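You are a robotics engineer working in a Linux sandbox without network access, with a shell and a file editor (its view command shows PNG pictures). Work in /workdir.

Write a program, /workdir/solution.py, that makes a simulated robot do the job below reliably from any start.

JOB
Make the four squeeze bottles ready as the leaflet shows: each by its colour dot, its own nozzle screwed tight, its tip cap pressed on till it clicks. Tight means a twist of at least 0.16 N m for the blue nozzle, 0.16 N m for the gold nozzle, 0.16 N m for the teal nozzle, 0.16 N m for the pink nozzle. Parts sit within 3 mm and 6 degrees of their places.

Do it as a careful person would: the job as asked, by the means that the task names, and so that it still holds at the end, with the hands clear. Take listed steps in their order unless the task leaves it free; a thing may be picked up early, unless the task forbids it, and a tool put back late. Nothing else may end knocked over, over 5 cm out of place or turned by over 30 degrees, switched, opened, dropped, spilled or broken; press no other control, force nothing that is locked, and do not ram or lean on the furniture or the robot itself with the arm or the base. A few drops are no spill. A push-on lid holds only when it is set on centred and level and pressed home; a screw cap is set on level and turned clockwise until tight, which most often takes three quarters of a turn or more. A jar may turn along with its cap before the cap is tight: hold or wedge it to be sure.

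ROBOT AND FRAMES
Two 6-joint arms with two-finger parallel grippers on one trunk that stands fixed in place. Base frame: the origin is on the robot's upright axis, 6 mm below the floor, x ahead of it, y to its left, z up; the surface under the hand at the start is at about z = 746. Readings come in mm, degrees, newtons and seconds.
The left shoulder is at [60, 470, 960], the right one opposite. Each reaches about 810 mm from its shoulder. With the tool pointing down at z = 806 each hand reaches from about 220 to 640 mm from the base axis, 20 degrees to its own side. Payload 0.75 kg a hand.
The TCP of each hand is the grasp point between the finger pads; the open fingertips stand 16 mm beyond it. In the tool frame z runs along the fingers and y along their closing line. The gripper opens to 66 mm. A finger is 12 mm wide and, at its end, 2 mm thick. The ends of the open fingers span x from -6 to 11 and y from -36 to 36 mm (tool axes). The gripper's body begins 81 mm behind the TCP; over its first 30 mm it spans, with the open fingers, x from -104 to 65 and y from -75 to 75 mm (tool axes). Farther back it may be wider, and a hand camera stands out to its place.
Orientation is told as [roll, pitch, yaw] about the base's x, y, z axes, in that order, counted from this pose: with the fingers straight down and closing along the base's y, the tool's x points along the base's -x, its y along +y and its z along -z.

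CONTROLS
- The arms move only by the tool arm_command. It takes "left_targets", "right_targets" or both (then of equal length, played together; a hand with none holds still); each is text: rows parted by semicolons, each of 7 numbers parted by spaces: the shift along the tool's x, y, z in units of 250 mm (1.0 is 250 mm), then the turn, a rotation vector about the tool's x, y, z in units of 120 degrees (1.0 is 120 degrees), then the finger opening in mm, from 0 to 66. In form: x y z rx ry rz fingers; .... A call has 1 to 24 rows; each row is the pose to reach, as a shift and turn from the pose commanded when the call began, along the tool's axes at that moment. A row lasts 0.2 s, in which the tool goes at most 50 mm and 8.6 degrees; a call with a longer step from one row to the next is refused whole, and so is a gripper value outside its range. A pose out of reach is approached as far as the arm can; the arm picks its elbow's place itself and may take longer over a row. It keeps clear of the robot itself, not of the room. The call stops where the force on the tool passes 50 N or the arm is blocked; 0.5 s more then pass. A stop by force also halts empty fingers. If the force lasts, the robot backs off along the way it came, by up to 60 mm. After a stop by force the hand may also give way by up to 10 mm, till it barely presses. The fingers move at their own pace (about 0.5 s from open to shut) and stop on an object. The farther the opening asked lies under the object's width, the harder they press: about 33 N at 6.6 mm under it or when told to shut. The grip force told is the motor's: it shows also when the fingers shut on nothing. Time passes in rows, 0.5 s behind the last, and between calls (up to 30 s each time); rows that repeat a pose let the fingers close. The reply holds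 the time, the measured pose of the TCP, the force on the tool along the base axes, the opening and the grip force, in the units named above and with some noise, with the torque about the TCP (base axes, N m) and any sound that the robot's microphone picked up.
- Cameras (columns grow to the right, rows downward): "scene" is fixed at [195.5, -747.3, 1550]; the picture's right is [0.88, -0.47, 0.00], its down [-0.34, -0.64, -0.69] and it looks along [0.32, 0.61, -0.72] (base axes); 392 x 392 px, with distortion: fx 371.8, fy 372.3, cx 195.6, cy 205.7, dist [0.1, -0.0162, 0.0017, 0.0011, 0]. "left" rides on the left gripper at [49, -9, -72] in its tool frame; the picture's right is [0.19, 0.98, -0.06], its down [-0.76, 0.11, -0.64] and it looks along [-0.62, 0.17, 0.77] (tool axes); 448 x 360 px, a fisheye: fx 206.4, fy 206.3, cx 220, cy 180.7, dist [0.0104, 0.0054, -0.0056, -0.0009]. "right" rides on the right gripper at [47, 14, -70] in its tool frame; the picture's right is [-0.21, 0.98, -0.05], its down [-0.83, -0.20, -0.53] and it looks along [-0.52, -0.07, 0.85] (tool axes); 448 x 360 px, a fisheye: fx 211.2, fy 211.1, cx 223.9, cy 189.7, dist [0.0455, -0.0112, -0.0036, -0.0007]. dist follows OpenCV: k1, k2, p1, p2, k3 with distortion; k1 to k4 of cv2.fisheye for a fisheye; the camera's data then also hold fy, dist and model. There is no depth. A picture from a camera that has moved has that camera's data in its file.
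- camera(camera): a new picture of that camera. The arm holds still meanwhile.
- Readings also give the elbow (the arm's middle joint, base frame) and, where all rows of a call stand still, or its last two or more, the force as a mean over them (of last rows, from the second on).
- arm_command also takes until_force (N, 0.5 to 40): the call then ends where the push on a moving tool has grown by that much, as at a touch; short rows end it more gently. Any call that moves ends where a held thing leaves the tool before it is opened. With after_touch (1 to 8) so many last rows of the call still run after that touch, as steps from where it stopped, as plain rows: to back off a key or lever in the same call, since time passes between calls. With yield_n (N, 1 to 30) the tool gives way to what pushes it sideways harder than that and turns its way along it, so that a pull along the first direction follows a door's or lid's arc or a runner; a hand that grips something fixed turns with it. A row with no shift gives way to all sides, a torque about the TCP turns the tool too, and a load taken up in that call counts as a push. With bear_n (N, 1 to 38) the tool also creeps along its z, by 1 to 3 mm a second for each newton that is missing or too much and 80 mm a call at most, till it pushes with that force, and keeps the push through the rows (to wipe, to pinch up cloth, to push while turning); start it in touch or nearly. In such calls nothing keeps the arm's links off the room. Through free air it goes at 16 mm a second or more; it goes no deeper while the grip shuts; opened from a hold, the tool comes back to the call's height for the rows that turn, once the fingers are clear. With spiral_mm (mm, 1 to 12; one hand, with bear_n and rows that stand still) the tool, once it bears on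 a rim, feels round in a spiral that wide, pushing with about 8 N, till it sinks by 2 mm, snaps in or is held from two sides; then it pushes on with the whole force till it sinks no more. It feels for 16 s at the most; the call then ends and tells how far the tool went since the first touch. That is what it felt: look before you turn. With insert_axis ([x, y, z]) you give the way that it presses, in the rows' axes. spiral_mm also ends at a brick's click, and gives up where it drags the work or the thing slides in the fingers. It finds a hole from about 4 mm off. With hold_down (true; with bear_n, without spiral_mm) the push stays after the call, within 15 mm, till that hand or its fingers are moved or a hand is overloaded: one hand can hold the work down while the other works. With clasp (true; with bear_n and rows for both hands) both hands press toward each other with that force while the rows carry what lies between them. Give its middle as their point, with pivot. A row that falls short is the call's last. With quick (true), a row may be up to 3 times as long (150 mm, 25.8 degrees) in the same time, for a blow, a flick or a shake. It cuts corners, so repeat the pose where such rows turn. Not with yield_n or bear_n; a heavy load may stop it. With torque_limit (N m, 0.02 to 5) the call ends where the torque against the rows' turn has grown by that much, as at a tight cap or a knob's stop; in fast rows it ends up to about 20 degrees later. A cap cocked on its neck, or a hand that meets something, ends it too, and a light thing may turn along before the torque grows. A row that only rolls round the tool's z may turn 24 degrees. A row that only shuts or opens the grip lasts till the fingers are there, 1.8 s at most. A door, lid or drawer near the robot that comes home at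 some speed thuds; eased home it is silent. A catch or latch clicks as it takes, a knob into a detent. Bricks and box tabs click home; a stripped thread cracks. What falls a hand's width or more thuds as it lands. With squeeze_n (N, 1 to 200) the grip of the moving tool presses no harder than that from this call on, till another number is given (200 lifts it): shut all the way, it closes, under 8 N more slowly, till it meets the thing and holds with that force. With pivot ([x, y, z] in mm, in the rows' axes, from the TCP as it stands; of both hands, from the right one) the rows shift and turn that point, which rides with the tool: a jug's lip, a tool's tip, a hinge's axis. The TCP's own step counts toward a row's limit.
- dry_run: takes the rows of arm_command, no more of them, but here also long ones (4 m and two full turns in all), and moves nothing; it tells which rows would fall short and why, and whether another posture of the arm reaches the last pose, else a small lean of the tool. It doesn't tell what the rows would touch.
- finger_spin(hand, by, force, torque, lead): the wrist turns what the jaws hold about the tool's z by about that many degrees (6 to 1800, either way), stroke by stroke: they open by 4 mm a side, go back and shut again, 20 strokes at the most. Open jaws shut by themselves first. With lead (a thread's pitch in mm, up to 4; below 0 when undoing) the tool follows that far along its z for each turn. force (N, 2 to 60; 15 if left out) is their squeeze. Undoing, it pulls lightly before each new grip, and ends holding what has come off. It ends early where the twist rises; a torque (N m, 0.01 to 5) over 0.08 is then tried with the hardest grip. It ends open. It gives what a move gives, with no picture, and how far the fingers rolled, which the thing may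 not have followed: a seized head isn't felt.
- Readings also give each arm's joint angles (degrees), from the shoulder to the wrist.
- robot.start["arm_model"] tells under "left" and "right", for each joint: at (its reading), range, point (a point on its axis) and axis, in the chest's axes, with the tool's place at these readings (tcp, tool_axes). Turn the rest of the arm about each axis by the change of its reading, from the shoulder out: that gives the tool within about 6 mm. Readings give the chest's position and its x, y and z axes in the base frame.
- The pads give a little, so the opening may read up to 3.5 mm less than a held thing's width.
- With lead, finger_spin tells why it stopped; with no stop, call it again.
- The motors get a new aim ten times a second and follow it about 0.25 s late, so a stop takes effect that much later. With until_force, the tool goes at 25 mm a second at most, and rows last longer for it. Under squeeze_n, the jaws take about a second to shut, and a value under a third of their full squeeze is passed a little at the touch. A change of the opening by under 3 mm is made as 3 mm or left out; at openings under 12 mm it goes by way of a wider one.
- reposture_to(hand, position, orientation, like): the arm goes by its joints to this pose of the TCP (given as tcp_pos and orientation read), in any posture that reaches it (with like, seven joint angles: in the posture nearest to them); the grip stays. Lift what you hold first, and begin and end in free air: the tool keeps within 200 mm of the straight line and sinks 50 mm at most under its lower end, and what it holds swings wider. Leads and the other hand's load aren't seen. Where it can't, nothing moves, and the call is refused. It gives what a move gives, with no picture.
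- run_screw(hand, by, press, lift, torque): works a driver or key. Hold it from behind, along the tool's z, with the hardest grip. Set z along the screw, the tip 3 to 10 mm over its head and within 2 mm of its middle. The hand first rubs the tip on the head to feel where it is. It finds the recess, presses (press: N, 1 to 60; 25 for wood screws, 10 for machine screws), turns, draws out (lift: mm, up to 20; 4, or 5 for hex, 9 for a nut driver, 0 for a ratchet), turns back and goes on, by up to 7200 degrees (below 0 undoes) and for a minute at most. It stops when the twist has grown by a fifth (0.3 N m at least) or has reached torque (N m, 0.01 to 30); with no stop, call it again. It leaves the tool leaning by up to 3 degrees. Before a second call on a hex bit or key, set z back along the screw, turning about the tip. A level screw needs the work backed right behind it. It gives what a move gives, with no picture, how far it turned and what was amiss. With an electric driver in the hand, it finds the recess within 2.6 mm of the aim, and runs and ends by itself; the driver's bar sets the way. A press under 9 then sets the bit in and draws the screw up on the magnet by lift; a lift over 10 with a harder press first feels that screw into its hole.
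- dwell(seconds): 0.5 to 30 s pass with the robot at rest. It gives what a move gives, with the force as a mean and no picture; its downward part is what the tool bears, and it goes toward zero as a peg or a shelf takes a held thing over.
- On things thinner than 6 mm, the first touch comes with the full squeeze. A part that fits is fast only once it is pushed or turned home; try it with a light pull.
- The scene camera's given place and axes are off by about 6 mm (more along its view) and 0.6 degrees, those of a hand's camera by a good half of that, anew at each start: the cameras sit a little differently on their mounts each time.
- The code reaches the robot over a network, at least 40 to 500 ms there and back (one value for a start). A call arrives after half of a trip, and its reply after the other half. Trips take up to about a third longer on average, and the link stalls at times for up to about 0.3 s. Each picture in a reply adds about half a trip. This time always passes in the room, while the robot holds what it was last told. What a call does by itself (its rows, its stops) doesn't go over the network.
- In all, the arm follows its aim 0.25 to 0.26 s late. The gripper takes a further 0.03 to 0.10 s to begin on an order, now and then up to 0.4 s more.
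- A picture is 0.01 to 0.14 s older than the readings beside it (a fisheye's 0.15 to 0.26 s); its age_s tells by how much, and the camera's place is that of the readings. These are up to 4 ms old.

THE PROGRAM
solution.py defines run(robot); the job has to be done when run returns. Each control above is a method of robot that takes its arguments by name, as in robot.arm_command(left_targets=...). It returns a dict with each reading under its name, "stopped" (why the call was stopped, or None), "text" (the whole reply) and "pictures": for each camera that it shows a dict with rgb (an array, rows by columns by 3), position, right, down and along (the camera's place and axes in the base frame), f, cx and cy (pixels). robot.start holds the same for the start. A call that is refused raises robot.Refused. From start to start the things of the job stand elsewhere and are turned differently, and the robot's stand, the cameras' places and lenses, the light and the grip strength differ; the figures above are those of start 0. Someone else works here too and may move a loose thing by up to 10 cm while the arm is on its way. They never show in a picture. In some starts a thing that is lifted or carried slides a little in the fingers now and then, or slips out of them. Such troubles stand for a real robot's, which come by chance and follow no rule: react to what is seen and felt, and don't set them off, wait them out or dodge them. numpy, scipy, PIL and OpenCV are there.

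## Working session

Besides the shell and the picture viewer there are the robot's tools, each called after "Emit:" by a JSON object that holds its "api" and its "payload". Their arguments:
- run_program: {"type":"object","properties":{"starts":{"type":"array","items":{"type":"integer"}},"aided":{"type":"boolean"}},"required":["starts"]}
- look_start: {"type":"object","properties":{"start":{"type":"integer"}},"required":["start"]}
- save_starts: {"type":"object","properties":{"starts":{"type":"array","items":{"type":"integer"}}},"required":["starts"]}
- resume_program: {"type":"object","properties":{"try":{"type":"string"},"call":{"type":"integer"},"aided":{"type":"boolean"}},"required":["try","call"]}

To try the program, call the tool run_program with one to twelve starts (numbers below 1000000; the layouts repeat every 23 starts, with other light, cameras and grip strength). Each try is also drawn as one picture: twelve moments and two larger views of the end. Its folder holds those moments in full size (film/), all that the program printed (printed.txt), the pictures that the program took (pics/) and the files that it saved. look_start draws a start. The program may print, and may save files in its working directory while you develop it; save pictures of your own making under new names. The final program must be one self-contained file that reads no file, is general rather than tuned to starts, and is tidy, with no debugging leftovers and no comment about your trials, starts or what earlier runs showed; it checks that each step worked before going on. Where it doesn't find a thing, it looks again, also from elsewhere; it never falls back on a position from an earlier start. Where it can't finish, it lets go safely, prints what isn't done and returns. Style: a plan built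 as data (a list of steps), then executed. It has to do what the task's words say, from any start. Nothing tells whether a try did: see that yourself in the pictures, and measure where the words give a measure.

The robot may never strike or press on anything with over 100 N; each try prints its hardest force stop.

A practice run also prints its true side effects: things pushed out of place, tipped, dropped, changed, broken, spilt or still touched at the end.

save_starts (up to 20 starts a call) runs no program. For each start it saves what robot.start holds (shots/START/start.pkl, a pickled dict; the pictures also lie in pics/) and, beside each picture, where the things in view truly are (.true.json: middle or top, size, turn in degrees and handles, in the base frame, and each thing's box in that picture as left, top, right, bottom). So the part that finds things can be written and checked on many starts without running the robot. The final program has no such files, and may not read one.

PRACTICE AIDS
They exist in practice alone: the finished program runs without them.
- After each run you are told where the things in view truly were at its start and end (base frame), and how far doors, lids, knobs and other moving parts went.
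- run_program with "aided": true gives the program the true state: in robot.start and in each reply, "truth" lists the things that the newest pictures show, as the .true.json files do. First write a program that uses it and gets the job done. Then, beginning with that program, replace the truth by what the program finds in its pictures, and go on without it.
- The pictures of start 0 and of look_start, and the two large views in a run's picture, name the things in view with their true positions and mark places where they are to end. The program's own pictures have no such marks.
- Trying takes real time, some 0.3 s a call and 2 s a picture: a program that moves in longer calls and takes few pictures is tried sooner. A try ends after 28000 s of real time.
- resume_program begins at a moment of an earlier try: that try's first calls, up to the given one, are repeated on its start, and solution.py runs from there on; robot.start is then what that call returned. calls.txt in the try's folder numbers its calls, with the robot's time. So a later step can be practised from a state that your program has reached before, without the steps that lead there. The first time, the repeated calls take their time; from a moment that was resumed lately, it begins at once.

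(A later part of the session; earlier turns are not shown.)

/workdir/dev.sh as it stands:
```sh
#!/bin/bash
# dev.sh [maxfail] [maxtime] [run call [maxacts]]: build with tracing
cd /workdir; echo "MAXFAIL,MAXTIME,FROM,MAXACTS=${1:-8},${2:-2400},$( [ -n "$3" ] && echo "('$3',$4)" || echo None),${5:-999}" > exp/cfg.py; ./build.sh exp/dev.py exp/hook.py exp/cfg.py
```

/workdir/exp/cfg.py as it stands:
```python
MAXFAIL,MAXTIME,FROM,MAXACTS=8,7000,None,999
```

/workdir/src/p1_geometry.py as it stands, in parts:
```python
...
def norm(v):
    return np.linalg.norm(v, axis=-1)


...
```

Emit:
{"api": "run_program", "payload": {"starts": [92,93,94,95,96,97,98,99,100,101,102,103], "aided": false}}

```text
start 92: the program ran to its end; ended at 3571 s after 2419 calls; force stops 0; side effects: none; picture: runs/050_start92/film.png
truly, at the start (base frame, mm): squeeze bottle holder middle [580.0, -228.0, 766.0], turned -12.0 degrees; blue squeeze bottle middle [564.0, 260.0, 804.0], turned 74.0 degrees; gold squeeze bottle middle [620.0, 38.0, 804.0], turned 157.0 degrees; teal squeeze bottle middle [687.0, 218.0, 804.0], turned 171.0 degrees; pink squeeze bottle middle [559.0, 185.0, 804.0], turned 171.0 degrees; blue nozzle middle [591.0, -555.0, 777.0], turned 87.0 degrees; gold nozzle middle [623.0, -378.0, 770.0], turned -58.0 degrees; teal nozzle middle [656.0, -433.0, 770.0], turned -44.0 degrees; pink nozzle middle [539.0, -484.0, 770.0], turned -27.0 degrees; blue tip cap middle [392.0, -399.0, 753.0], turned -50.0 degrees; gold tip cap middle [444.0, -524.0, 762.0], turned 54.0 degrees; teal tip cap middle [514.0, -337.0, 762.0], turned -99.0 degrees; pink tip cap middle [308.0, -428.0, 753.0], turned -25.0 degrees; bottle board middle [631.0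, 148.0, 751.0], turned -117.0 degrees; nozzle board middle [559.0, -473.0, 751.0], turned -105.0 degrees
truly, at the end (base frame, mm): squeeze bottle holder middle [580.0, -228.0, 766.0], turned -12.0 degrees; blue squeeze bottle middle [486.0, -200.0, 807.0], turned -103.0 degrees; gold squeeze bottle middle [550.0, -213.0, 807.0], turned -13.0 degrees; teal squeeze bottle middle [614.0, -227.0, 807.0], turned 76.0 degrees; pink squeeze bottle middle [678.0, -240.0, 807.0], turned -14.0 degrees; blue nozzle middle [486.0, -200.0, 864.0], turned 31.0 degrees; gold nozzle middle [550.0, -213.0, 864.0], turned 166.0 degrees; teal nozzle middle [614.0, -227.0, 863.0], turned 157.0 degrees; pink nozzle middle [678.0, -240.0, 864.0], turned 146.0 degrees; blue tip cap middle [486.0, -200.0, 883.0], turned -99.0 degrees; gold tip cap middle [550.0, -213.0, 883.0], turned -97.0 degrees; teal tip cap middle [614.0, -227.0, 883.0], turned -104.0 degrees; pink tip cap middle [678.0, -240.0, 883.0], turned -114.0 degrees; nozzle board middle [558.0, -473.0, 751.0], turned -105.0 degrees
All four bottles are ready.

start 93: the program ran to its end; ended at 3213 s after 2054 calls; force stops 0; side effects: none; picture: runs/050_start93/film.png
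truly, at the start (base frame, mm): squeeze bottle holder middle [510.0, 148.0, 764.0], turned -45.0 degrees; blue squeeze bottle middle [342.0, 368.0, 800.0], turned 28.0 degrees; gold squeeze bottle middle [380.0, 545.0, 800.0], turned 100.0 degrees; teal squeeze bottle middle [547.0, 465.0, 800.0], turned 165.0 degrees; pink squeeze bottle middle [553.0, 555.0, 800.0], turned 147.0 degrees; blue nozzle middle [710.0, -226.0, 768.0], turned -102.0 degrees; gold nozzle middle [608.0, -155.0, 768.0], turned 27.0 degrees; teal nozzle middle [635.0, -49.0, 768.0], turned 6.0 degrees; pink nozzle middle [656.0, -132.0, 768.0], turned -108.0 degrees; blue tip cap middle [495.0, -213.0, 760.0], turned 149.0 degrees; gold tip cap middle [448.0, -141.0, 760.0], turned -3.0 degrees; teal tip cap middle [421.0, -76.0, 760.0], turned -120.0 degrees; pink tip cap middle [443.0, -262.0, 760.0], turned 62.0 degrees; nozzle board middle [565.0, -159.0, 749.0], turned -81.0 degrees; bottle board middle [493.0, 451.0, 749.0], turned -94.0 degrees
truly, at the end (base frame, mm): squeeze bottle holder middle [509.0, 147.0, 764.0], turned -45.0 degrees; blue squeeze bottle middle [450.0, 218.0, 802.0], turned 44.0 degrees; gold squeeze bottle middle [493.0, 174.0, 802.0], turned 45.0 degrees; teal squeeze bottle middle [536.0, 130.0, 802.0], turned 44.0 degrees; pink squeeze bottle middle [579.0, 87.0, 802.0], turned 45.0 degrees; blue nozzle middle [450.0, 218.0, 855.0], turned -88.0 degrees; gold nozzle middle [493.0, 174.0, 855.0], turned -77.0 degrees; teal nozzle middle [536.0, 130.0, 855.0], turned -93.0 degrees; pink nozzle middle [579.0, 87.0, 855.0], turned -30.0 degrees; blue tip cap middle [450.0, 218.0, 873.0], turned -98.0 degrees; gold tip cap middle [493.0, 174.0, 873.0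], turned -101.0 degrees; teal tip cap middle [536.0, 130.0, 873.0], turned -112.0 degrees; pink tip cap middle [579.0, 87.0, 873.0], turned -154.0 degrees; bottle board middle [493.0, 451.0, 749.0], turned -94.0 degrees
All four bottles are ready.

start 94: the program ran to its end; ended at 2848 s after 2044 calls; force stops 0; side effects: none; picture: runs/050_start94/film.png
truly, at the start (base frame, mm): squeeze bottle holder middle [471.0, -66.0, 752.0], turned 88.0 degrees; blue squeeze bottle middle [416.0, 250.0, 789.0], turned 100.0 degrees; gold squeeze bottle middle [322.0, 274.0, 789.0], turned 86.0 degrees; teal squeeze bottle middle [396.0, 47.0, 752.0], turned 179.0 degrees; pink squeeze bottle middle [517.0, 144.0, 789.0], turned -53.0 degrees; blue nozzle middle [630.0, -478.0, 747.0], turned 62.0 degrees; gold nozzle middle [643.0, -283.0, 755.0], turned 153.0 degrees; teal nozzle middle [652.0, -339.0, 755.0], turned -167.0 degrees; pink nozzle middle [547.0, -326.0, 755.0], turned -63.0 degrees; blue tip cap middle [247.0, -252.0, 739.0], turned -57.0 degrees; gold tip cap middle [467.0, -427.0, 747.0], turned 62.0 degrees; teal tip cap middle [391.0, -251.0, 747.0], turned -50.0 degrees; pink tip cap middle [250.0, -328.0, 739.0], turned 138.0 degrees; nozzle board middle [530.0, -351.0, 736.0], turned -86.0 degrees; bottle board middle [452.0, 241.0, 736.0], turned -89.0 degrees
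truly, at the end (base frame, mm): squeeze bottle holder middle [471.0, -66.0, 752.0], turned 88.0 degrees; blue squeeze bottle middle [461.0, -163.0, 792.0], turned -3.0 degrees; gold squeeze bottle middle [463.0, -98.0, 792.0], turned -3.0 degrees; teal squeeze bottle middle [464.0, -33.0, 792.0], turned -94.0 degrees; pink squeeze bottle middle [466.0, 32.0, 792.0], turned -93.0 degrees; blue nozzle middle [461.0, -163.0, 849.0], turned -155.0 degrees; gold nozzle middle [463.0, -98.0, 849.0], turned -132.0 degrees; teal nozzle middle [464.0, -33.0, 849.0], turned -124.0 degrees; pink nozzle middle [466.0, 32.0, 849.0], turned -104.0 degrees; blue tip cap middle [461.0, -163.0, 868.0], turned -90.0 degrees; gold tip cap middle [463.0, -98.0, 868.0], turned 168.0 degrees; teal tip cap middle [464.0, -33.0, 868.0], turned -180.0 degrees; pink tip cap middle [466.0, 32.0, 868.0], turned -131.0 degrees; nozzle board middle [530.0, -351.0, 736.0], turned -86.0 degrees; bottle board middle [452.0, 241.0, 736.0], turned -89.0 degrees
Setback: the right arm has fallen short
Setback: the right arm has fallen short
All four bottles are ready.

start 95: the program ran to its end; ended at 2809 s after 2264 calls; force stops 0; side effects: none; picture: runs/050_start95/film.png
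truly, at the start (base frame, mm): squeeze bottle holder middle [579.0, -78.0, 766.0], turned 54.0 degrees; blue squeeze bottle middle [662.0, 145.0, 803.0], turned 145.0 degrees; gold squeeze bottle middle [590.0, 325.0, 803.0], turned -117.0 degrees; teal squeeze bottle middle [428.0, 199.0, 803.0], turned 102.0 degrees; pink squeeze bottle middle [514.0, 183.0, 803.0], turned -111.0 degrees; blue nozzle middle [570.0, -472.0, 776.0], turned 134.0 degrees; gold nozzle middle [621.0, -242.0, 769.0], turned 10.0 degrees; teal nozzle middle [640.0, -309.0, 769.0], turned -142.0 degrees; pink nozzle middle [534.0, -303.0, 769.0], turned 47.0 degrees; blue tip cap middle [365.0, -363.0, 761.0], turned -72.0 degrees; gold tip cap middle [383.0, -416.0, 761.0], turned -148.0 degrees; teal tip cap middle [336.0, -221.0, 752.0], turned -30.0 degrees; pink tip cap middle [410.0, -376.0, 765.0], turned -54.0 degrees; nozzle board middle [503.0, -364.0, 750.0], turned -95.0 degrees; bottle board middle [576.0, 228.0, 750.0], turned -101.0 degrees
truly, at the end (base frame, mm): squeeze bottle holder middle [579.0, -78.0, 766.0], turned 53.0 degrees; blue squeeze bottle middle [513.0, -153.0, 807.0], turned 54.0 degrees; gold squeeze bottle middle [553.0, -100.0, 807.0], turned 142.0 degrees; teal squeeze bottle middle [592.0, -47.0, 807.0], turned 53.0 degrees; pink squeeze bottle middle [631.0, 7.0, 807.0], turned -37.0 degrees; blue nozzle middle [513.0, -153.0, 864.0], turned -63.0 degrees; gold nozzle middle [553.0, -100.0, 864.0], turned -58.0 degrees; teal nozzle middle [592.0, -47.0, 864.0], turned -71.0 degrees; pink nozzle middle [631.0, 7.0, 864.0], turned -49.0 degrees; blue tip cap middle [513.0, -153.0, 884.0], turned -133.0 degrees; gold tip cap middle [553.0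, -100.0, 884.0], turned 167.0 degrees; teal tip cap middle [592.0, -47.0, 884.0], turned -171.0 degrees; pink tip cap middle [631.0, 7.0, 884.0], turned 79.0 degrees; nozzle board middle [502.0, -364.0, 750.0], turned -95.0 degrees; bottle board middle [576.0, 228.0, 750.0], turned -101.0 degrees
Setback: the left arm has fallen short
All four bottles are ready.

start 96: the program ran to its end; ended at 3816 s after 2936 calls; force stops 0; side effects: none; picture: runs/050_start96/film.png
truly, at the start (base frame, mm): squeeze bottle holder middle [597.0, 154.0, 754.0], turned -73.0 degrees; blue squeeze bottle middle [434.0, 605.0, 791.0], turned 50.0 degrees; gold squeeze bottle middle [535.0, 401.0, 791.0], turned -37.0 degrees; teal squeeze bottle middle [435.0, 447.0, 791.0], turned -13.0 degrees; pink squeeze bottle middle [633.0, 544.0, 791.0], turned 134.0 degrees; blue nozzle middle [582.0, -73.0, 757.0], turned 149.0 degrees; gold nozzle middle [587.0, -251.0, 757.0], turned -136.0 degrees; teal nozzle middle [645.0, -24.0, 757.0], turned 140.0 degrees; pink nozzle middle [525.0, -92.0, 757.0], turned 134.0 degrees; blue tip cap middle [436.0, -171.0, 749.0], turned -103.0 degrees; gold tip cap middle [306.0, -191.0, 740.0], turned 68.0 degrees; teal tip cap middle [440.0, -31.0, 749.0], turned -103.0 degrees; pink tip cap middle [455.0, -94.0, 749.0], turned -114.0 degrees; nozzle board middle [535.0, -136.0, 738.0], turned -92.0 degrees
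truly, at the end (base frame, mm): squeeze bottle holder middle [603.0, 156.0, 754.0], turned -83.0 degrees; blue squeeze bottle middle [598.0, 254.0, 794.0], turned -173.0 degrees; gold squeeze bottle middle [606.0, 189.0, 794.0], turned -174.0 degrees; teal squeeze bottle middle [614.0, 124.0, 794.0], turned -174.0 degrees; pink squeeze bottle middle [623.0, 59.0, 794.0], turned 96.0 degrees; blue nozzle middle [598.0, 254.0, 851.0], turned 55.0 degrees; gold nozzle middle [606.0, 189.0, 851.0], turned -42.0 degrees; teal nozzle middle [614.0, 124.0, 851.0], turned -142.0 degrees; pink nozzle middle [623.0, 59.0, 851.0], turned 139.0 degrees; blue tip cap middle [598.0, 254.0, 870.0], turned -44.0 degrees; gold tip cap middle [606.0, 189.0, 870.0], turned -61.0 degrees; teal tip cap middle [614.0, 124.0, 870.0], turned -127.0 degrees; pink tip cap middle [623.0, 59.0, 870.0], turned -154.0 degrees; bottle board middle [536.0, 484.0, 738.0], turned -103.0 degrees
Setback: the pink bottle has slipped out of the fingers
Setback: the pink nozzle has moved
Setback: stopped in row 16 (right hand): the held thing left the tool; the commanded pose is now the measured one
Setback: the blue nozzle has slipped out of the fingers
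All four bottles are ready.

start 97: the program ran to its end; ended at 2631 s after 2057 calls; force stops 0; side effects: none; picture: runs/050_start97/film.png
truly, at the start (base frame, mm): squeeze bottle holder middle [467.0, -100.0, 769.0], turned -93.0 degrees; blue squeeze bottle middle [509.0, 341.0, 807.0], turned -178.0 degrees; gold squeeze bottle middle [608.0, 135.0, 807.0], turned 152.0 degrees; teal squeeze bottle middle [407.0, 131.0, 797.0], turned -53.0 degrees; pink squeeze bottle middle [549.0, 200.0, 807.0], turned 22.0 degrees; blue nozzle middle [462.0, -557.0, 773.0], turned 78.0 degrees; gold nozzle middle [437.0, -435.0, 773.0], turned 49.0 degrees; teal nozzle middle [508.0, -457.0, 773.0], turned -179.0 degrees; pink nozzle middle [543.0, -369.0, 773.0], turned 131.0 degrees; blue tip cap middle [257.0, -300.0, 755.0], turned 39.0 degrees; gold tip cap middle [297.0, -454.0, 765.0], turned 66.0 degrees; teal tip cap middle [334.0, -327.0, 765.0], turned -98.0 degrees; pink tip cap middle [341.0, -457.0, 765.0], turned 34.0 degrees; nozzle board middle [428.0, -430.0, 754.0], turned -103.0 degrees; bottle board middle [576.0, 216.0, 754.0], turned -118.0 degrees
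truly, at the end (base frame, mm): squeeze bottle holder middle [467.0, -100.0, 769.0], turned -94.0 degrees; blue squeeze bottle middle [481.0, -3.0, 809.0], turned -6.0 degrees; gold squeeze bottle middle [477.0, -68.0, 809.0], turned 175.0 degrees; teal squeeze bottle middle [473.0, -133.0, 809.0], turned -6.0 degrees; pink squeeze bottle middle [469.0, -198.0, 809.0], turned -4.0 degrees; blue nozzle middle [481.0, -3.0, 866.0], turned -177.0 degrees; gold nozzle middle [477.0, -68.0, 866.0], turned 174.0 degrees; teal nozzle middle [473.0, -133.0, 866.0], turned 176.0 degrees; pink nozzle middle [469.0, -198.0, 866.0], turned 85.0 degrees; blue tip cap middle [481.0, -3.0, 885.0], turned -171.0 degrees; gold tip cap middle [477.0, -68.0, 885.0], turned 169.0 degrees; teal tip cap middle [473.0, -133.0, 885.0], turned -169.0 degrees; pink tip cap middle [469.0, -198.0, 885.0], turned -118.0 degrees; nozzle board middle [428.0, -430.0, 754.0], turned -103.0 degrees; bottle board middle [576.0, 216.0, 754.0], turned -118.0 degrees
All four bottles are ready.

start 98: the program ran to its end; ended at 3432 s after 2462 calls; force stops 0; side effects: none; picture: runs/050_start98/film.png
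truly, at the start (base frame, mm): squeeze bottle holder middle [517.0, 30.0, 752.0], turned -12.0 degrees; blue squeeze bottle middle [486.0, 241.0, 789.0], turned -40.0 degrees; gold squeeze bottle middle [456.0, 361.0, 789.0], turned -173.0 degrees; teal squeeze bottle middle [579.0, 353.0, 789.0], turned -155.0 degrees; pink squeeze bottle middle [555.0, 223.0, 789.0], turned 38.0 degrees; blue nozzle middle [511.0, -377.0, 756.0], turned -98.0 degrees; gold nozzle middle [665.0, -222.0, 743.0], turned 73.0 degrees; teal nozzle middle [627.0, -359.0, 756.0], turned 108.0 degrees; pink nozzle middle [605.0, -429.0, 756.0], turned -161.0 degrees; blue tip cap middle [401.0, -292.0, 739.0], turned 52.0 degrees; gold tip cap middle [363.0, -351.0, 739.0], turned -77.0 degrees; teal tip cap middle [443.0, -197.0, 739.0], turned -44.0 degrees; pink tip cap middle [415.0, -400.0, 739.0], turned -33.0 degrees; bottle board middle [557.0, 268.0, 737.0], turned -85.0 degrees; nozzle board middle [611.0, -356.0, 737.0], turned -109.0 degrees
truly, at the end (base frame, mm): squeeze bottle holder middle [519.0, 38.0, 752.0], turned -25.0 degrees; blue squeeze bottle middle [437.0, 85.0, 791.0], turned 153.0 degrees; gold squeeze bottle middle [494.0, 59.0, 791.0], turned 64.0 degrees; teal squeeze bottle middle [551.0, 32.0, 791.0], turned -116.0 degrees; pink squeeze bottle middle [609.0, 5.0, 791.0], turned 155.0 degrees; blue nozzle middle [437.0, 85.0, 846.0], turned 141.0 degrees; gold nozzle middle [494.0, 59.0, 846.0], turned -118.0 degrees; teal nozzle middle [551.0, 32.0, 846.0], turned -152.0 degrees; pink nozzle middle [609.0, 5.0, 846.0], turned 159.0 degrees; blue tip cap middle [437.0, 85.0, 864.0], turned -93.0 degrees; gold tip cap middle [494.0, 59.0, 864.0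], turned -99.0 degrees; teal tip cap middle [551.0, 32.0, 864.0], turned -109.0 degrees; pink tip cap middle [609.0, 5.0, 864.0], turned -119.0 degrees; bottle board middle [557.0, 268.0, 737.0], turned -85.0 degrees; nozzle board middle [611.0, -357.0, 737.0], turned -109.0 degrees
All four bottles are ready.

start 99: the program ran to its end; ended at 2944 s after 2282 calls; force stops 0; side effects: none; picture: runs/050_start99/film.png
truly, at the start (base frame, mm): squeeze bottle holder middle [505.0, -150.0, 762.0], turned 11.0 degrees; blue squeeze bottle middle [555.0, 295.0, 797.0], turned 8.0 degrees; gold squeeze bottle middle [571.0, 228.0, 797.0], turned -8.0 degrees; teal squeeze bottle middle [341.0, 89.0, 789.0], turned -129.0 degrees; pink squeeze bottle middle [420.0, 231.0, 797.0], turned -104.0 degrees; blue nozzle middle [480.0, -399.0, 765.0], turned -90.0 degrees; gold nozzle middle [615.0, -328.0, 765.0], turned -16.0 degrees; teal nozzle middle [602.0, -437.0, 765.0], turned -148.0 degrees; pink nozzle middle [576.0, -387.0, 765.0], turned -37.0 degrees; blue tip cap middle [251.0, -302.0, 749.0], turned 70.0 degrees; gold tip cap middle [413.0, -445.0, 758.0], turned 94.0 degrees; teal tip cap middle [422.0, -275.0, 758.0], turned -111.0 degrees; pink tip cap middle [318.0, -380.0, 749.0], turned -117.0 degrees; nozzle board middle [484.0, -398.0, 747.0], turned -92.0 degrees; bottle board middle [541.0, 185.0, 747.0], turned -92.0 degrees
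truly, at the end (base frame, mm): squeeze bottle holder middle [506.0, -151.0, 762.0], turned 11.0 degrees; blue squeeze bottle middle [414.0, -161.0, 800.0], turned -80.0 degrees; gold squeeze bottle middle [475.0, -150.0, 800.0], turned 10.0 degrees; teal squeeze bottle middle [535.0, -138.0, 800.0], turned -171.0 degrees; pink squeeze bottle middle [596.0, -127.0, 800.0], turned -171.0 degrees; blue nozzle middle [414.0, -161.0, 854.0], turned 130.0 degrees; gold nozzle middle [475.0, -150.0, 854.0], turned 132.0 degrees; teal nozzle middle [535.0, -138.0, 854.0], turned 108.0 degrees; pink nozzle middle [596.0, -127.0, 854.0], turned 120.0 degrees; blue tip cap middle [414.0, -161.0, 873.0], turned -179.0 degrees; gold tip cap middle [475.0, -150.0, 873.0], turned 158.0 degrees; teal tip cap middle [535.0, -138.0, 873.0], turned -73.0 degrees; pink tip cap middle [596.0, -127.0, 873.0], turned -110.0 degrees; nozzle board middle [484.0, -398.0, 747.0], turned -92.0 degrees; bottle board middle [541.0, 185.0, 747.0], turned -92.0 degrees
Setback: stopped (right hand): the held thing left the tool; the commanded pose is now the measured one
Setback: the gold bottle has slipped out of the fingers
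Setback: the pink pocket is not where it was
All four bottles are ready.

start 100: the program ran to its end; ended at 2563 s after 2131 calls; force stops 0; side effects: none; picture: runs/050_start100/film.png
truly, at the start (base frame, mm): squeeze bottle holder middle [487.0, -2.0, 765.0], turned 78.0 degrees; blue squeeze bottle middle [601.0, 192.0, 803.0], turned -123.0 degrees; gold squeeze bottle middle [457.0, 384.0, 793.0], turned 133.0 degrees; teal squeeze bottle middle [730.0, 369.0, 803.0], turned 126.0 degrees; pink squeeze bottle middle [489.0, 272.0, 803.0], turned -107.0 degrees; blue nozzle middle [591.0, -301.0, 770.0], turned -65.0 degrees; gold nozzle middle [543.0, -214.0, 770.0], turned -65.0 degrees; teal nozzle middle [428.0, -234.0, 770.0], turned 176.0 degrees; pink nozzle middle [539.0, -415.0, 770.0], turned -52.0 degrees; blue tip cap middle [344.0, -211.0, 752.0], turned -93.0 degrees; gold tip cap middle [407.0, -275.0, 762.0], turned -127.0 degrees; teal tip cap middle [303.0, -153.0, 752.0], turned -32.0 degrees; pink tip cap middle [384.0, -329.0, 762.0], turned -15.0 degrees; nozzle board middle [490.0, -293.0, 751.0], turned -99.0 degrees
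truly, at the end (base frame, mm): squeeze bottle holder middle [487.0, -2.0, 765.0], turned 78.0 degrees; blue squeeze bottle middle [459.0, -94.0, 805.0], turned -102.0 degrees; gold squeeze bottle middle [473.0, -31.0, 805.0], turned -12.0 degrees; teal squeeze bottle middle [485.0, 30.0, 805.0], turned 78.0 degrees; pink squeeze bottle middle [499.0, 92.0, 805.0], turned 168.0 degrees; blue nozzle middle [459.0, -94.0, 860.0], turned -153.0 degrees; gold nozzle middle [473.0, -31.0, 860.0], turned -142.0 degrees; teal nozzle middle [485.0, 30.0, 860.0], turned -125.0 degrees; pink nozzle middle [500.0, 92.0, 860.0], turned -151.0 degrees; blue tip cap middle [459.0, -94.0, 879.0], turned -87.0 degrees; gold tip cap middle [473.0, -31.0, 879.0], turned 178.0 degrees; teal tip cap middle [485.0, 30.0, 879.0], turned -170.0 degrees; pink tip cap middle [500.0, 92.0, 879.0], turned -151.0 degrees; nozzle board middle [490.0, -293.0, 751.0], turned -99.0 degrees; bottle board middle [623.0, 301.0, 751.0], turned -115.0 degrees
All four bottles are ready.

start 101: the program ran to its end; ended at 3619 s after 3059 calls; force stops 0; side effects: none; picture: runs/050_start101/film.png
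truly, at the start (base frame, mm): squeeze bottle holder middle [624.0, 87.0, 760.0], turned -116.0 degrees; blue squeeze bottle middle [696.0, 341.0, 798.0], turned -151.0 degrees; gold squeeze bottle middle [360.0, 348.0, 788.0], turned 25.0 degrees; teal squeeze bottle middle [435.0, 317.0, 788.0], turned 70.0 degrees; pink squeeze bottle middle [618.0, 360.0, 798.0], turned -25.0 degrees; blue nozzle middle [628.0, -353.0, 755.0], turned 68.0 degrees; gold nozzle middle [637.0, -275.0, 764.0], turned 78.0 degrees; teal nozzle middle [646.0, -86.0, 764.0], turned 148.0 degrees; pink nozzle middle [547.0, -292.0, 764.0], turned 33.0 degrees; blue tip cap middle [406.0, -133.0, 756.0], turned 71.0 degrees; gold tip cap middle [308.0, -291.0, 746.0], turned 12.0 degrees; teal tip cap middle [421.0, -189.0, 756.0], turned -170.0 degrees; pink tip cap middle [471.0, -302.0, 756.0], turned -93.0 degrees; nozzle board middle [562.0, -224.0, 745.0], turned -79.0 degrees
truly, at the end (base frame, mm): squeeze bottle holder middle [620.0, 89.0, 760.0], turned -117.0 degrees; blue squeeze bottle middle [673.0, 173.0, 800.0], turned 153.0 degrees; gold squeeze bottle middle [643.0, 114.0, 800.0], turned -28.0 degrees; teal squeeze bottle middle [613.0, 57.0, 800.0], turned 152.0 degrees; pink squeeze bottle middle [583.0, -1.0, 800.0], turned -118.0 degrees; blue nozzle middle [673.0, 173.0, 857.0], turned 72.0 degrees; gold nozzle middle [643.0, 114.0, 857.0], turned 128.0 degrees; teal nozzle middle [613.0, 57.0, 857.0], turned -7.0 degrees; pink nozzle middle [583.0, -1.0, 857.0], turned -180.0 degrees; blue tip cap middle [673.0, 173.0, 877.0], turned 180.0 degrees; gold tip cap middle [643.0, 114.0, 877.0], turned -98.0 degrees; teal tip cap middle [613.0, 57.0, 877.0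], turned -133.0 degrees; pink tip cap middle [583.0, -1.0, 877.0], turned -173.0 degrees; bottle board middle [645.0, 400.0, 745.0], turned -101.0 degrees; nozzle board middle [564.0, -224.0, 745.0], turned -79.0 degrees
Setback: stopped in row 22 (right hand): the held thing left the tool; the commanded pose is now the measured one
Setback: the teal nozzle has slipped out of the fingers
Setback: the left arm has fallen short
All four bottles are ready.

start 102: the program ran to its end; ended at 2705 s after 2176 calls; force stops 0; side effects: none; picture: runs/050_start102/film.png
truly, at the start (base frame, mm): squeeze bottle holder middle [510.0, 122.0, 752.0], turned 15.0 degrees; blue squeeze bottle middle [454.0, 318.0, 788.0], turned -72.0 degrees; gold squeeze bottle middle [657.0, 418.0, 788.0], turned 75.0 degrees; teal squeeze bottle middle [372.0, 452.0, 788.0], turned 135.0 degrees; pink squeeze bottle middle [577.0, 522.0, 788.0], turned 65.0 degrees; blue nozzle middle [672.0, -264.0, 752.0], turned 85.0 degrees; gold nozzle middle [629.0, -149.0, 755.0], turned -157.0 degrees; teal nozzle middle [680.0, -210.0, 755.0], turned -58.0 degrees; pink nozzle middle [599.0, -216.0, 752.0], turned 133.0 degrees; blue tip cap middle [479.0, -192.0, 747.0], turned -131.0 degrees; gold tip cap middle [488.0, -351.0, 748.0], turned 92.0 degrees; teal tip cap middle [415.0, -145.0, 747.0], turned 97.0 degrees; pink tip cap middle [506.0, -256.0, 748.0], turned -145.0 degrees; nozzle board middle [565.0, -209.0, 737.0], turned -74.0 degrees
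truly, at the end (base frame, mm): squeeze bottle holder middle [510.0, 122.0, 752.0], turned 15.0 degrees; blue squeeze bottle middle [417.0, 105.0, 791.0], turned -74.0 degrees; gold squeeze bottle middle [478.0, 121.0, 791.0], turned 106.0 degrees; teal squeeze bottle middle [538.0, 138.0, 791.0], turned -76.0 degrees; pink squeeze bottle middle [598.0, 155.0, 791.0], turned -76.0 degrees; blue nozzle middle [417.0, 105.0, 845.0], turned -4.0 degrees; gold nozzle middle [478.0, 121.0, 845.0], turned -74.0 degrees; teal nozzle middle [538.0, 138.0, 845.0], turned -172.0 degrees; pink nozzle middle [598.0, 155.0, 845.0], turned -112.0 degrees; blue tip cap middle [417.0, 105.0, 864.0], turned -113.0 degrees; gold tip cap middle [478.0, 121.0, 864.0], turned -118.0 degrees; teal tip cap middle [538.0, 138.0, 864.0], turned -132.0 degrees; pink tip cap middle [598.0, 155.0, 864.0], turned -6.0 degrees; bottle board middle [523.0, 387.0, 737.0], turned -71.0 degrees
Setback: the pink pocket is not where it was
Setback: the teal nozzle has moved
All four bottles are ready.

start 103: the program ran to its end; ended at 2820 s after 2232 calls; force stops 0; side effects: none; picture: runs/050_start103/film.png
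truly, at the start (base frame, mm): squeeze bottle holder middle [494.0, 27.0, 767.0], turned -177.0 degrees; blue squeeze bottle middle [553.0, 433.0, 804.0], turned -33.0 degrees; gold squeeze bottle middle [525.0, 236.0, 804.0], turned -84.0 degrees; teal squeeze bottle middle [376.0, 244.0, 804.0], turned -150.0 degrees; pink squeeze bottle middle [387.0, 340.0, 804.0], turned -86.0 degrees; blue nozzle middle [734.0, -337.0, 759.0], turned -45.0 degrees; gold nozzle middle [651.0, -280.0, 771.0], turned -7.0 degrees; teal nozzle middle [531.0, -251.0, 771.0], turned -58.0 degrees; pink nozzle middle [588.0, -126.0, 771.0], turned 127.0 degrees; blue tip cap middle [409.0, -190.0, 763.0], turned 154.0 degrees; gold tip cap middle [440.0, -387.0, 754.0], turned 103.0 degrees; teal tip cap middle [458.0, -219.0, 763.0], turned -172.0 degrees; pink tip cap middle [466.0, -286.0, 763.0], turned 151.0 degrees; bottle board middle [474.0, 344.0, 753.0], turned -92.0 degrees; nozzle board middle [557.0, -242.0, 753.0], turned -67.0 degrees
truly, at the end (base frame, mm): squeeze bottle holder middle [494.0, 26.0, 767.0], turned -177.0 degrees; blue squeeze bottle middle [590.0, 24.0, 807.0], turned -88.0 degrees; gold squeeze bottle middle [527.0, 20.0, 807.0], turned 1.0 degrees; teal squeeze bottle middle [463.0, 17.0, 807.0], turned 2.0 degrees; pink squeeze bottle middle [399.0, 13.0, 807.0], turned 2.0 degrees; blue nozzle middle [590.0, 24.0, 862.0], turned -38.0 degrees; gold nozzle middle [527.0, 20.0, 862.0], turned -55.0 degrees; teal nozzle middle [463.0, 17.0, 862.0], turned 40.0 degrees; pink nozzle middle [399.0, 13.0, 862.0], turned 28.0 degrees; blue tip cap middle [590.0, 24.0, 880.0], turned -134.0 degrees; gold tip cap middle [527.0, 20.0, 880.0], turned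 -93.0 degrees; teal tip cap middle [463.0, 17.0, 880.0], turned -78.0 degrees; pink tip cap middle [399.0, 13.0, 880.0], turned -82.0 degrees; bottle board middle [474.0, 344.0, 753.0], turned -92.0 degrees; nozzle board middle [558.0, -242.0, 753.0], turned -67.0 degrees
All four bottles are ready.
```

```bash
cd /workdir && cp solution.py exp/solution_050.py && ls runs/050_start96 runs/050_start96/film && ls runs/050_start96/pics | wc -l && head -5 runs/050_start96/calls.txt | cut -c1-400 && tail -3 runs/050_start96/calls.txt | cut -c1-400; cat runs/050_start96/printed.txt
```

```text
runs/050_start96:
calls.txt
film
film.png
pics
printed.txt
solution.py

runs/050_start96/film:
00_0s.png
01_70s.png
02_186s.png
03_392s.png
04_676s.png
05_926s.png
06_1403s.png
07_1914s.png
08_2353s.png
09_2745s.png
10_3377s.png
11_3816s.png
558
1 0.8 s reposture_to
2 4.9 s arm_command
3 6.0 s dwell
4 6.9 s reposture_to
5 12.0 s arm_command
2934 3814.0 s reposture_to
2935 3815.3 s arm_command
2936 3816.4 s dwell
Setback: the pink bottle has slipped out of the fingers
Setback: the pink nozzle has moved
Setback: stopped in row 16 (right hand): the held thing left the tool; the commanded pose is now the measured one
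Setback: the blue nozzle has slipped out of the fingers
All four bottles are ready.
```

View /workdir/runs/050_start96/film.png

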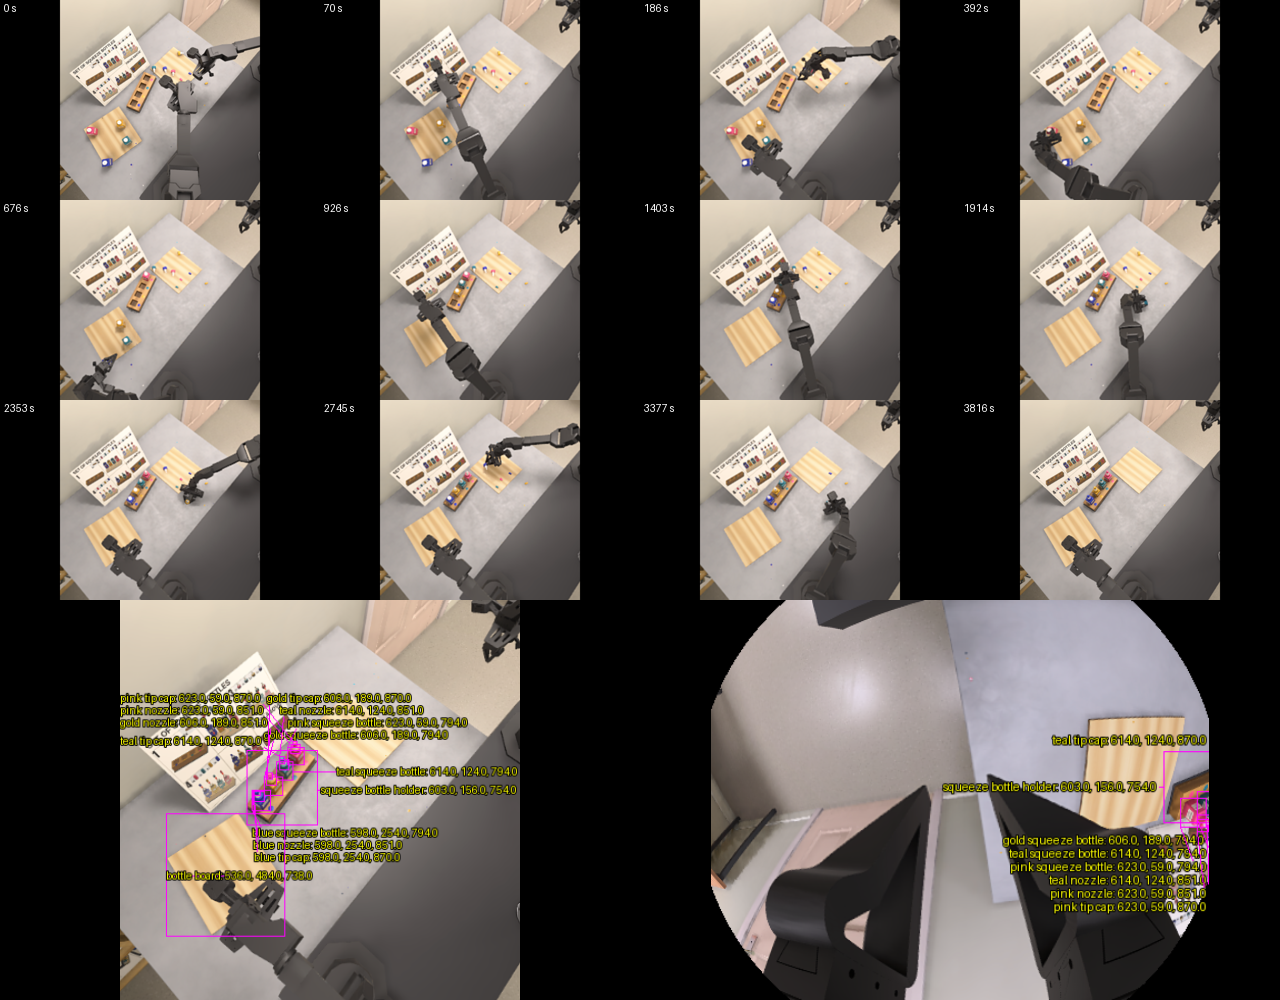

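```bash
cd /workdir/exp && cat > chk050.py <<'E'
import numpy as np
# start: holder start (x,y,yaw), holder end (x,y,z,yaw), then per colour blue,gold,teal,pink: bottle x,y,z,yaw, nozzle z,yaw, cap z
D={
92:((580,-228,-12),(580,-228,766,-12),[(486,-200,807,-103,864,31,883),(550,-213,807,-13,864,166,883),(614,-227,807,76,863,157,883),(678,-240,807,-14,864,146,883)]),
93:((510,148,-45),(509,147,764,-45),[(450,218,802,44,855,-88,873),(493,174,802,45,855,-77,873),(536,130,802,44,855,-93,873),(579,87,802,45,855,-30,873)]),
94:((471,-66,88),(471,-66,752,88),[(461,-163,792,-3,849,-155,868),(463,-98,792,-3,849,-132,868),(464,-33,792,-94,849,-124,868),(466,32,792,-93,849,-104,868)]),
95:((579,-78,54),(579,-78,766,53),[(513,-153,807,54,864,-63,884),(553,-100,807,142,864,-58,884),(592,-47,807,53,864,-71,884),(631,7,807,-37,864,-49,884)]),
96:((597,154,-73),(603,156,754,-83),[(598,254,794,-173,851,55,870),(606,189,794,-174,851,-42,870),(614,124,794,-174,851,-142,870),(623,59,794,96,851,139,870)]),
97:((467,-100,-93),(467,-100,769,-94),[(481,-3,809,-6,866,-177,885),(477,-68,809,175,866,174,885),(473,-133,809,-6,866,176,885),(469,-198,809,-4,866,85,885)]),
98:((517,30,-12),(519,38,752,-25),[(437,85,791,153,846,141,864),(494,59,791,64,846,-118,864),(551,32,791,-116,846,-152,864),(609,5,791,155,846,159,864)]),
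99:((505,-150,11),(506,-151,762,11),[(414,-161,800,-80,854,130,873),(475,-150,800,10,854,132,873),(535,-138,800,-171,854,108,873),(596,-127,800,-171,854,120,873)]),
100:((487,-2,78),(487,-2,765,78),[(459,-94,805,-102,860,-153,879),(473,-31,805,-12,860,-142,879),(485,30,805,78,860,-125,879),(499,92,805,168,860,-151,879)]),
101:((624,87,-116),(620,89,760,-117),[(673,173,800,153,857,72,877),(643,114,800,-28,857,128,877),(613,57,800,152,857,-7,877),(583,-1,800,-118,857,-180,877)]),
102:((510,122,15),(510,122,752,15),[(417,105,791,-74,845,-4,864),(478,121,791,106,845,-74,864),(538,138,791,-76,845,-172,864),(598,155,791,-76,845,-112,864)]),
103:((494,27,-177),(494,26,767,-177),[(590,24,807,-88,862,-38,880),(527,20,807,1,862,-55,880),(463,17,807,2,862,40,880),(399,13,807,2,862,28,880)])}
for s,(a,h,B) in D.items():
    B=np.array(B,float); c,n=np.cos(np.radians(h[3])),np.sin(np.radians(h[3]))
    L=(B[:,:2]-h[:2])@np.array([[c,-n],[n,c]]); sc=(L[3,0]-L[0,0])/198
    off=np.linalg.norm(L-sc*np.c_[66*(np.arange(4)-1.5),[8]*4],axis=1)
    print(s,'scale %.3f'%sc,'off',off.round(1),'yaw',((B[:,3]-h[3]+45)%90-45),'bottle z %.1f'%((B[0,2]-h[2])/sc),'nozzle',((B[:,4]-B[:,2])-57.3*sc).round(1),'cap',((B[:,6]-B[:,4])-19.5*sc).round(1),'holder moved %.0f mm %d deg'%(np.hypot(a[0]-h[0],a[1]-h[1]),h[3]-a[2]))
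E
python3 chk050.py; ls ../runs/050_start96/pics | tail -4
python3 - <<'E'
import glob,cv2,numpy as np
ims=[]
for s in range(92,104):
    f=sorted(glob.glob(f'/workdir/runs/050_start{s}/pics/*.png'),key=lambda p:int(p.split('/')[-1].split('_')[0]))
    im=cv2.imread(f[-1]); cv2.putText(im,str(s),(5,25),0,0.8,(0,255,255),2); ims.append(im)
cv2.imwrite('/workdir/v/end050.png',np.vstack([np.hstack(ims[i:i+4]) for i in (0,4,8)]))
E
```

```text
92 scale 0.991 off [0.3 0.6 0.4 0.8] yaw [-1. -1. -2. -2.] bottle z 41.4 nozzle [ 0.2  0.2 -0.8  0.2] cap [-0.3 -0.3  0.7 -0.3] holder moved 0 mm 0 deg
93 scale 0.929 off [1.1 0.4 0.6 0.4] yaw [-1.  0. -1.  0.] bottle z 40.9 nozzle [-0.2 -0.2 -0.2 -0.2] cap [-0.1 -0.1 -0.1 -0.1] holder moved 1 mm 0 deg
94 scale 0.985 off [1.3 1.  0.3 0.6] yaw [-1. -1. -2. -1.] bottle z 40.6 nozzle [0.6 0.6 0.6 0.6] cap [-0.2 -0.2 -0.2 -0.2] holder moved 0 mm 0 deg
95 scale 1.004 off [0.5 0.5 0.6 1.6] yaw [ 1. -1.  0.  0.] bottle z 40.8 nozzle [-0.5 -0.5 -0.5 -0.5] cap [0.4 0.4 0.4 0.4] holder moved 0 mm -1 deg
96 scale 0.993 off [1.  1.  1.  0.4] yaw [ 0. -1. -1. -1.] bottle z 40.3 nozzle [0.1 0.1 0.1 0.1] cap [-0.4 -0.4 -0.4 -0.4] holder moved 6 mm -10 deg
97 scale 0.987 off [0.7 0.2 0.4 0.9] yaw [-2. -1. -2.  0.] bottle z 40.5 nozzle [0.5 0.5 0.5 0.5] cap [-0.2 -0.2 -0.2 -0.2] holder moved 0 mm -1 deg
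98 scale 0.958 off [0.7 0.8 0.4 0.8] yaw [-2. -1. -1.  0.] bottle z 40.7 nozzle [0.1 0.1 0.1 0.1] cap [-0.7 -0.7 -0.7 -0.7] holder moved 8 mm -13 deg
99 scale 0.935 off [0.4 0.8 0.3 1.2] yaw [-1. -1. -2. -2.] bottle z 40.6 nozzle [0.4 0.4 0.4 0.4] cap [0.8 0.8 0.8 0.8] holder moved 1 mm 0 deg
100 scale 0.961 off [0.9 0.4 1.2 0.7] yaw [0. 0. 0. 0.] bottle z 41.6 nozzle [-0.1 -0.1 -0.1 -0.1] cap [0.3 0.3 0.3 0.3] holder moved 0 mm 0 deg
101 scale 0.989 off [1.5 1.2 1.  1. ] yaw [ 0. -1. -1. -1.] bottle z 40.4 nozzle [0.3 0.3 0.3 0.3] cap [0.7 0.7 0.7 0.7] holder moved 4 mm -1 deg
102 scale 0.948 off [0.3 0.3 0.6 1.6] yaw [ 1.  1. -1. -1.] bottle z 41.1 nozzle [-0.3 -0.3 -0.3 -0.3] cap [0.5 0.5 0.5 0.5] holder moved 0 mm 0 deg
103 scale 0.966 off [0.7 0.8 0.6 0.3] yaw [-1. -2. -1. -1.] bottle z 41.4 nozzle [-0.4 -0.4 -0.4 -0.4] cap [-0.8 -0.8 -0.8 -0.8] holder moved 1 mm 0 deg
955_left.json
955_left.png
963_left.json
963_left.png
```

View /workdir/v/end050.png

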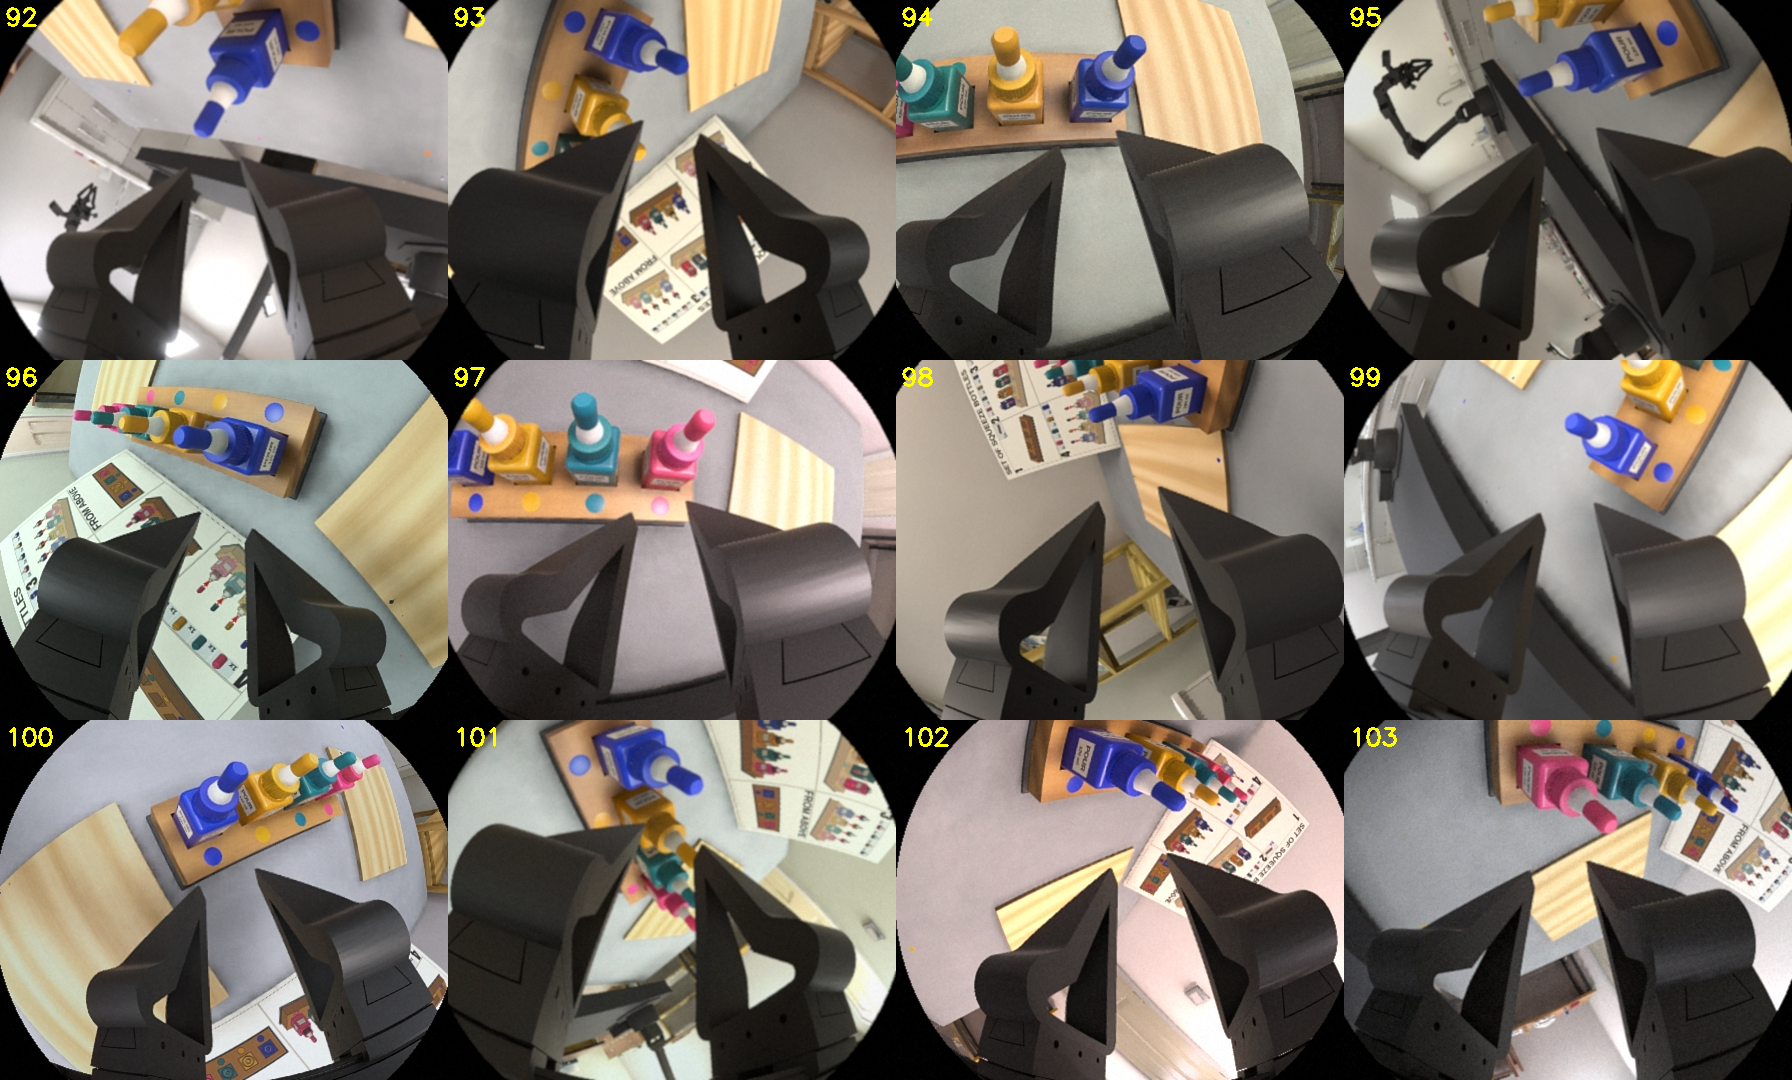

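```bash
cd /workdir && ./dev.sh 12 9000 && cat exp/th.py exp/hm.py exp/tr.sh
```

```text
# th.py run: true angle turned per nozzle, and twist against the angle left
import re,glob,sys,pickle,numpy as np
for d in sorted(sum([glob.glob(f'/workdir/runs/{p}*') for p in sys.argv[1:]],[])):
    M=pickle.load(open(d+'/moves.pkl','rb')); o=[]; s=open(d+'/trace.txt').read()
    for n0,c in sorted((int(m[1]),c) for c in('blue','gold','teal','pink') for m in [re.search(r'\[(\d+) \d+s\] tighten '+c,s)] if m):
        A=np.array([(r['tr'][c+' nozzle'][4]-r['tr'][c+' squeeze bottle'][4],r['tr'][c+' nozzle'][2]-r['tr'][c+' squeeze bottle'][2]) for n,k,kw,r in M if n>n0 and c+' nozzle' in r['tr'] and c+' squeeze bottle' in r['tr']])
        a=np.unwrap(A[:,0],period=360); o.append('%d(%.0f>%.0f)'%(a[0]-a[-1],A[0,1],A[-1,1]))
    print(d[-7:],*o)
# hm.py run: when the holder and boards moved
import pickle,sys,numpy as np,re,glob
for d in sorted(glob.glob(f'/workdir/runs/{sys.argv[1]}*' if len(sys.argv[1])==3 else f'/workdir/runs/{sys.argv[1]}')):
  acts=[(int(m[1]),m[2]) for l in open(d+'/trace.txt') for m in [re.match(r'\[(\d+) \d+s\] ((?:mount|tighten|set_in_place|put_down|pick_up|click|recover)\b.{0,14})',l)] if m]; last={}; out=[]
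  for n,k,kw,r in pickle.load(open(d+'/moves.pkl','rb')):
    for name in('squeeze bottle holder','nozzle board','bottle board','bottle rack leaflet'):
        if name in r['tr']:
            t=np.array(r['tr'][name]); l=last.setdefault(name,t); dy=(t[4]-l[4]+90)%180-90
            if np.linalg.norm((t-l)[:3])>3 or abs(dy)>2: out.append('%d %s %dmm %d° (%s)'%(n,name[:3],np.linalg.norm((t-l)[:3]),dy,([a for m,a in acts if m<n] or ['survey'])[-1][:12])); last[name]=t
  print(d[-7:],'; '.join(out))
#!/bin/bash
# tr.sh run [first] [last]: compact trace
awk -v a=${2:-0} -v b=${3:-99999} '{ if ($0 ~ /^\[/) n=substr($1,2)+0; if (n>=a && n<=b) print }' /workdir/runs/$1/trace.txt | sed -E 's/^\[([0-9]+) [0-9]+s\]/\1/; s/ +/ /g; s/\[ /[/g; s/\. / /g; s/\.\]/]/g; s/ \]/]/g; s/-0([] ])/0\1/g; s/array//; s/ 0 0 0\]/]/' 
```

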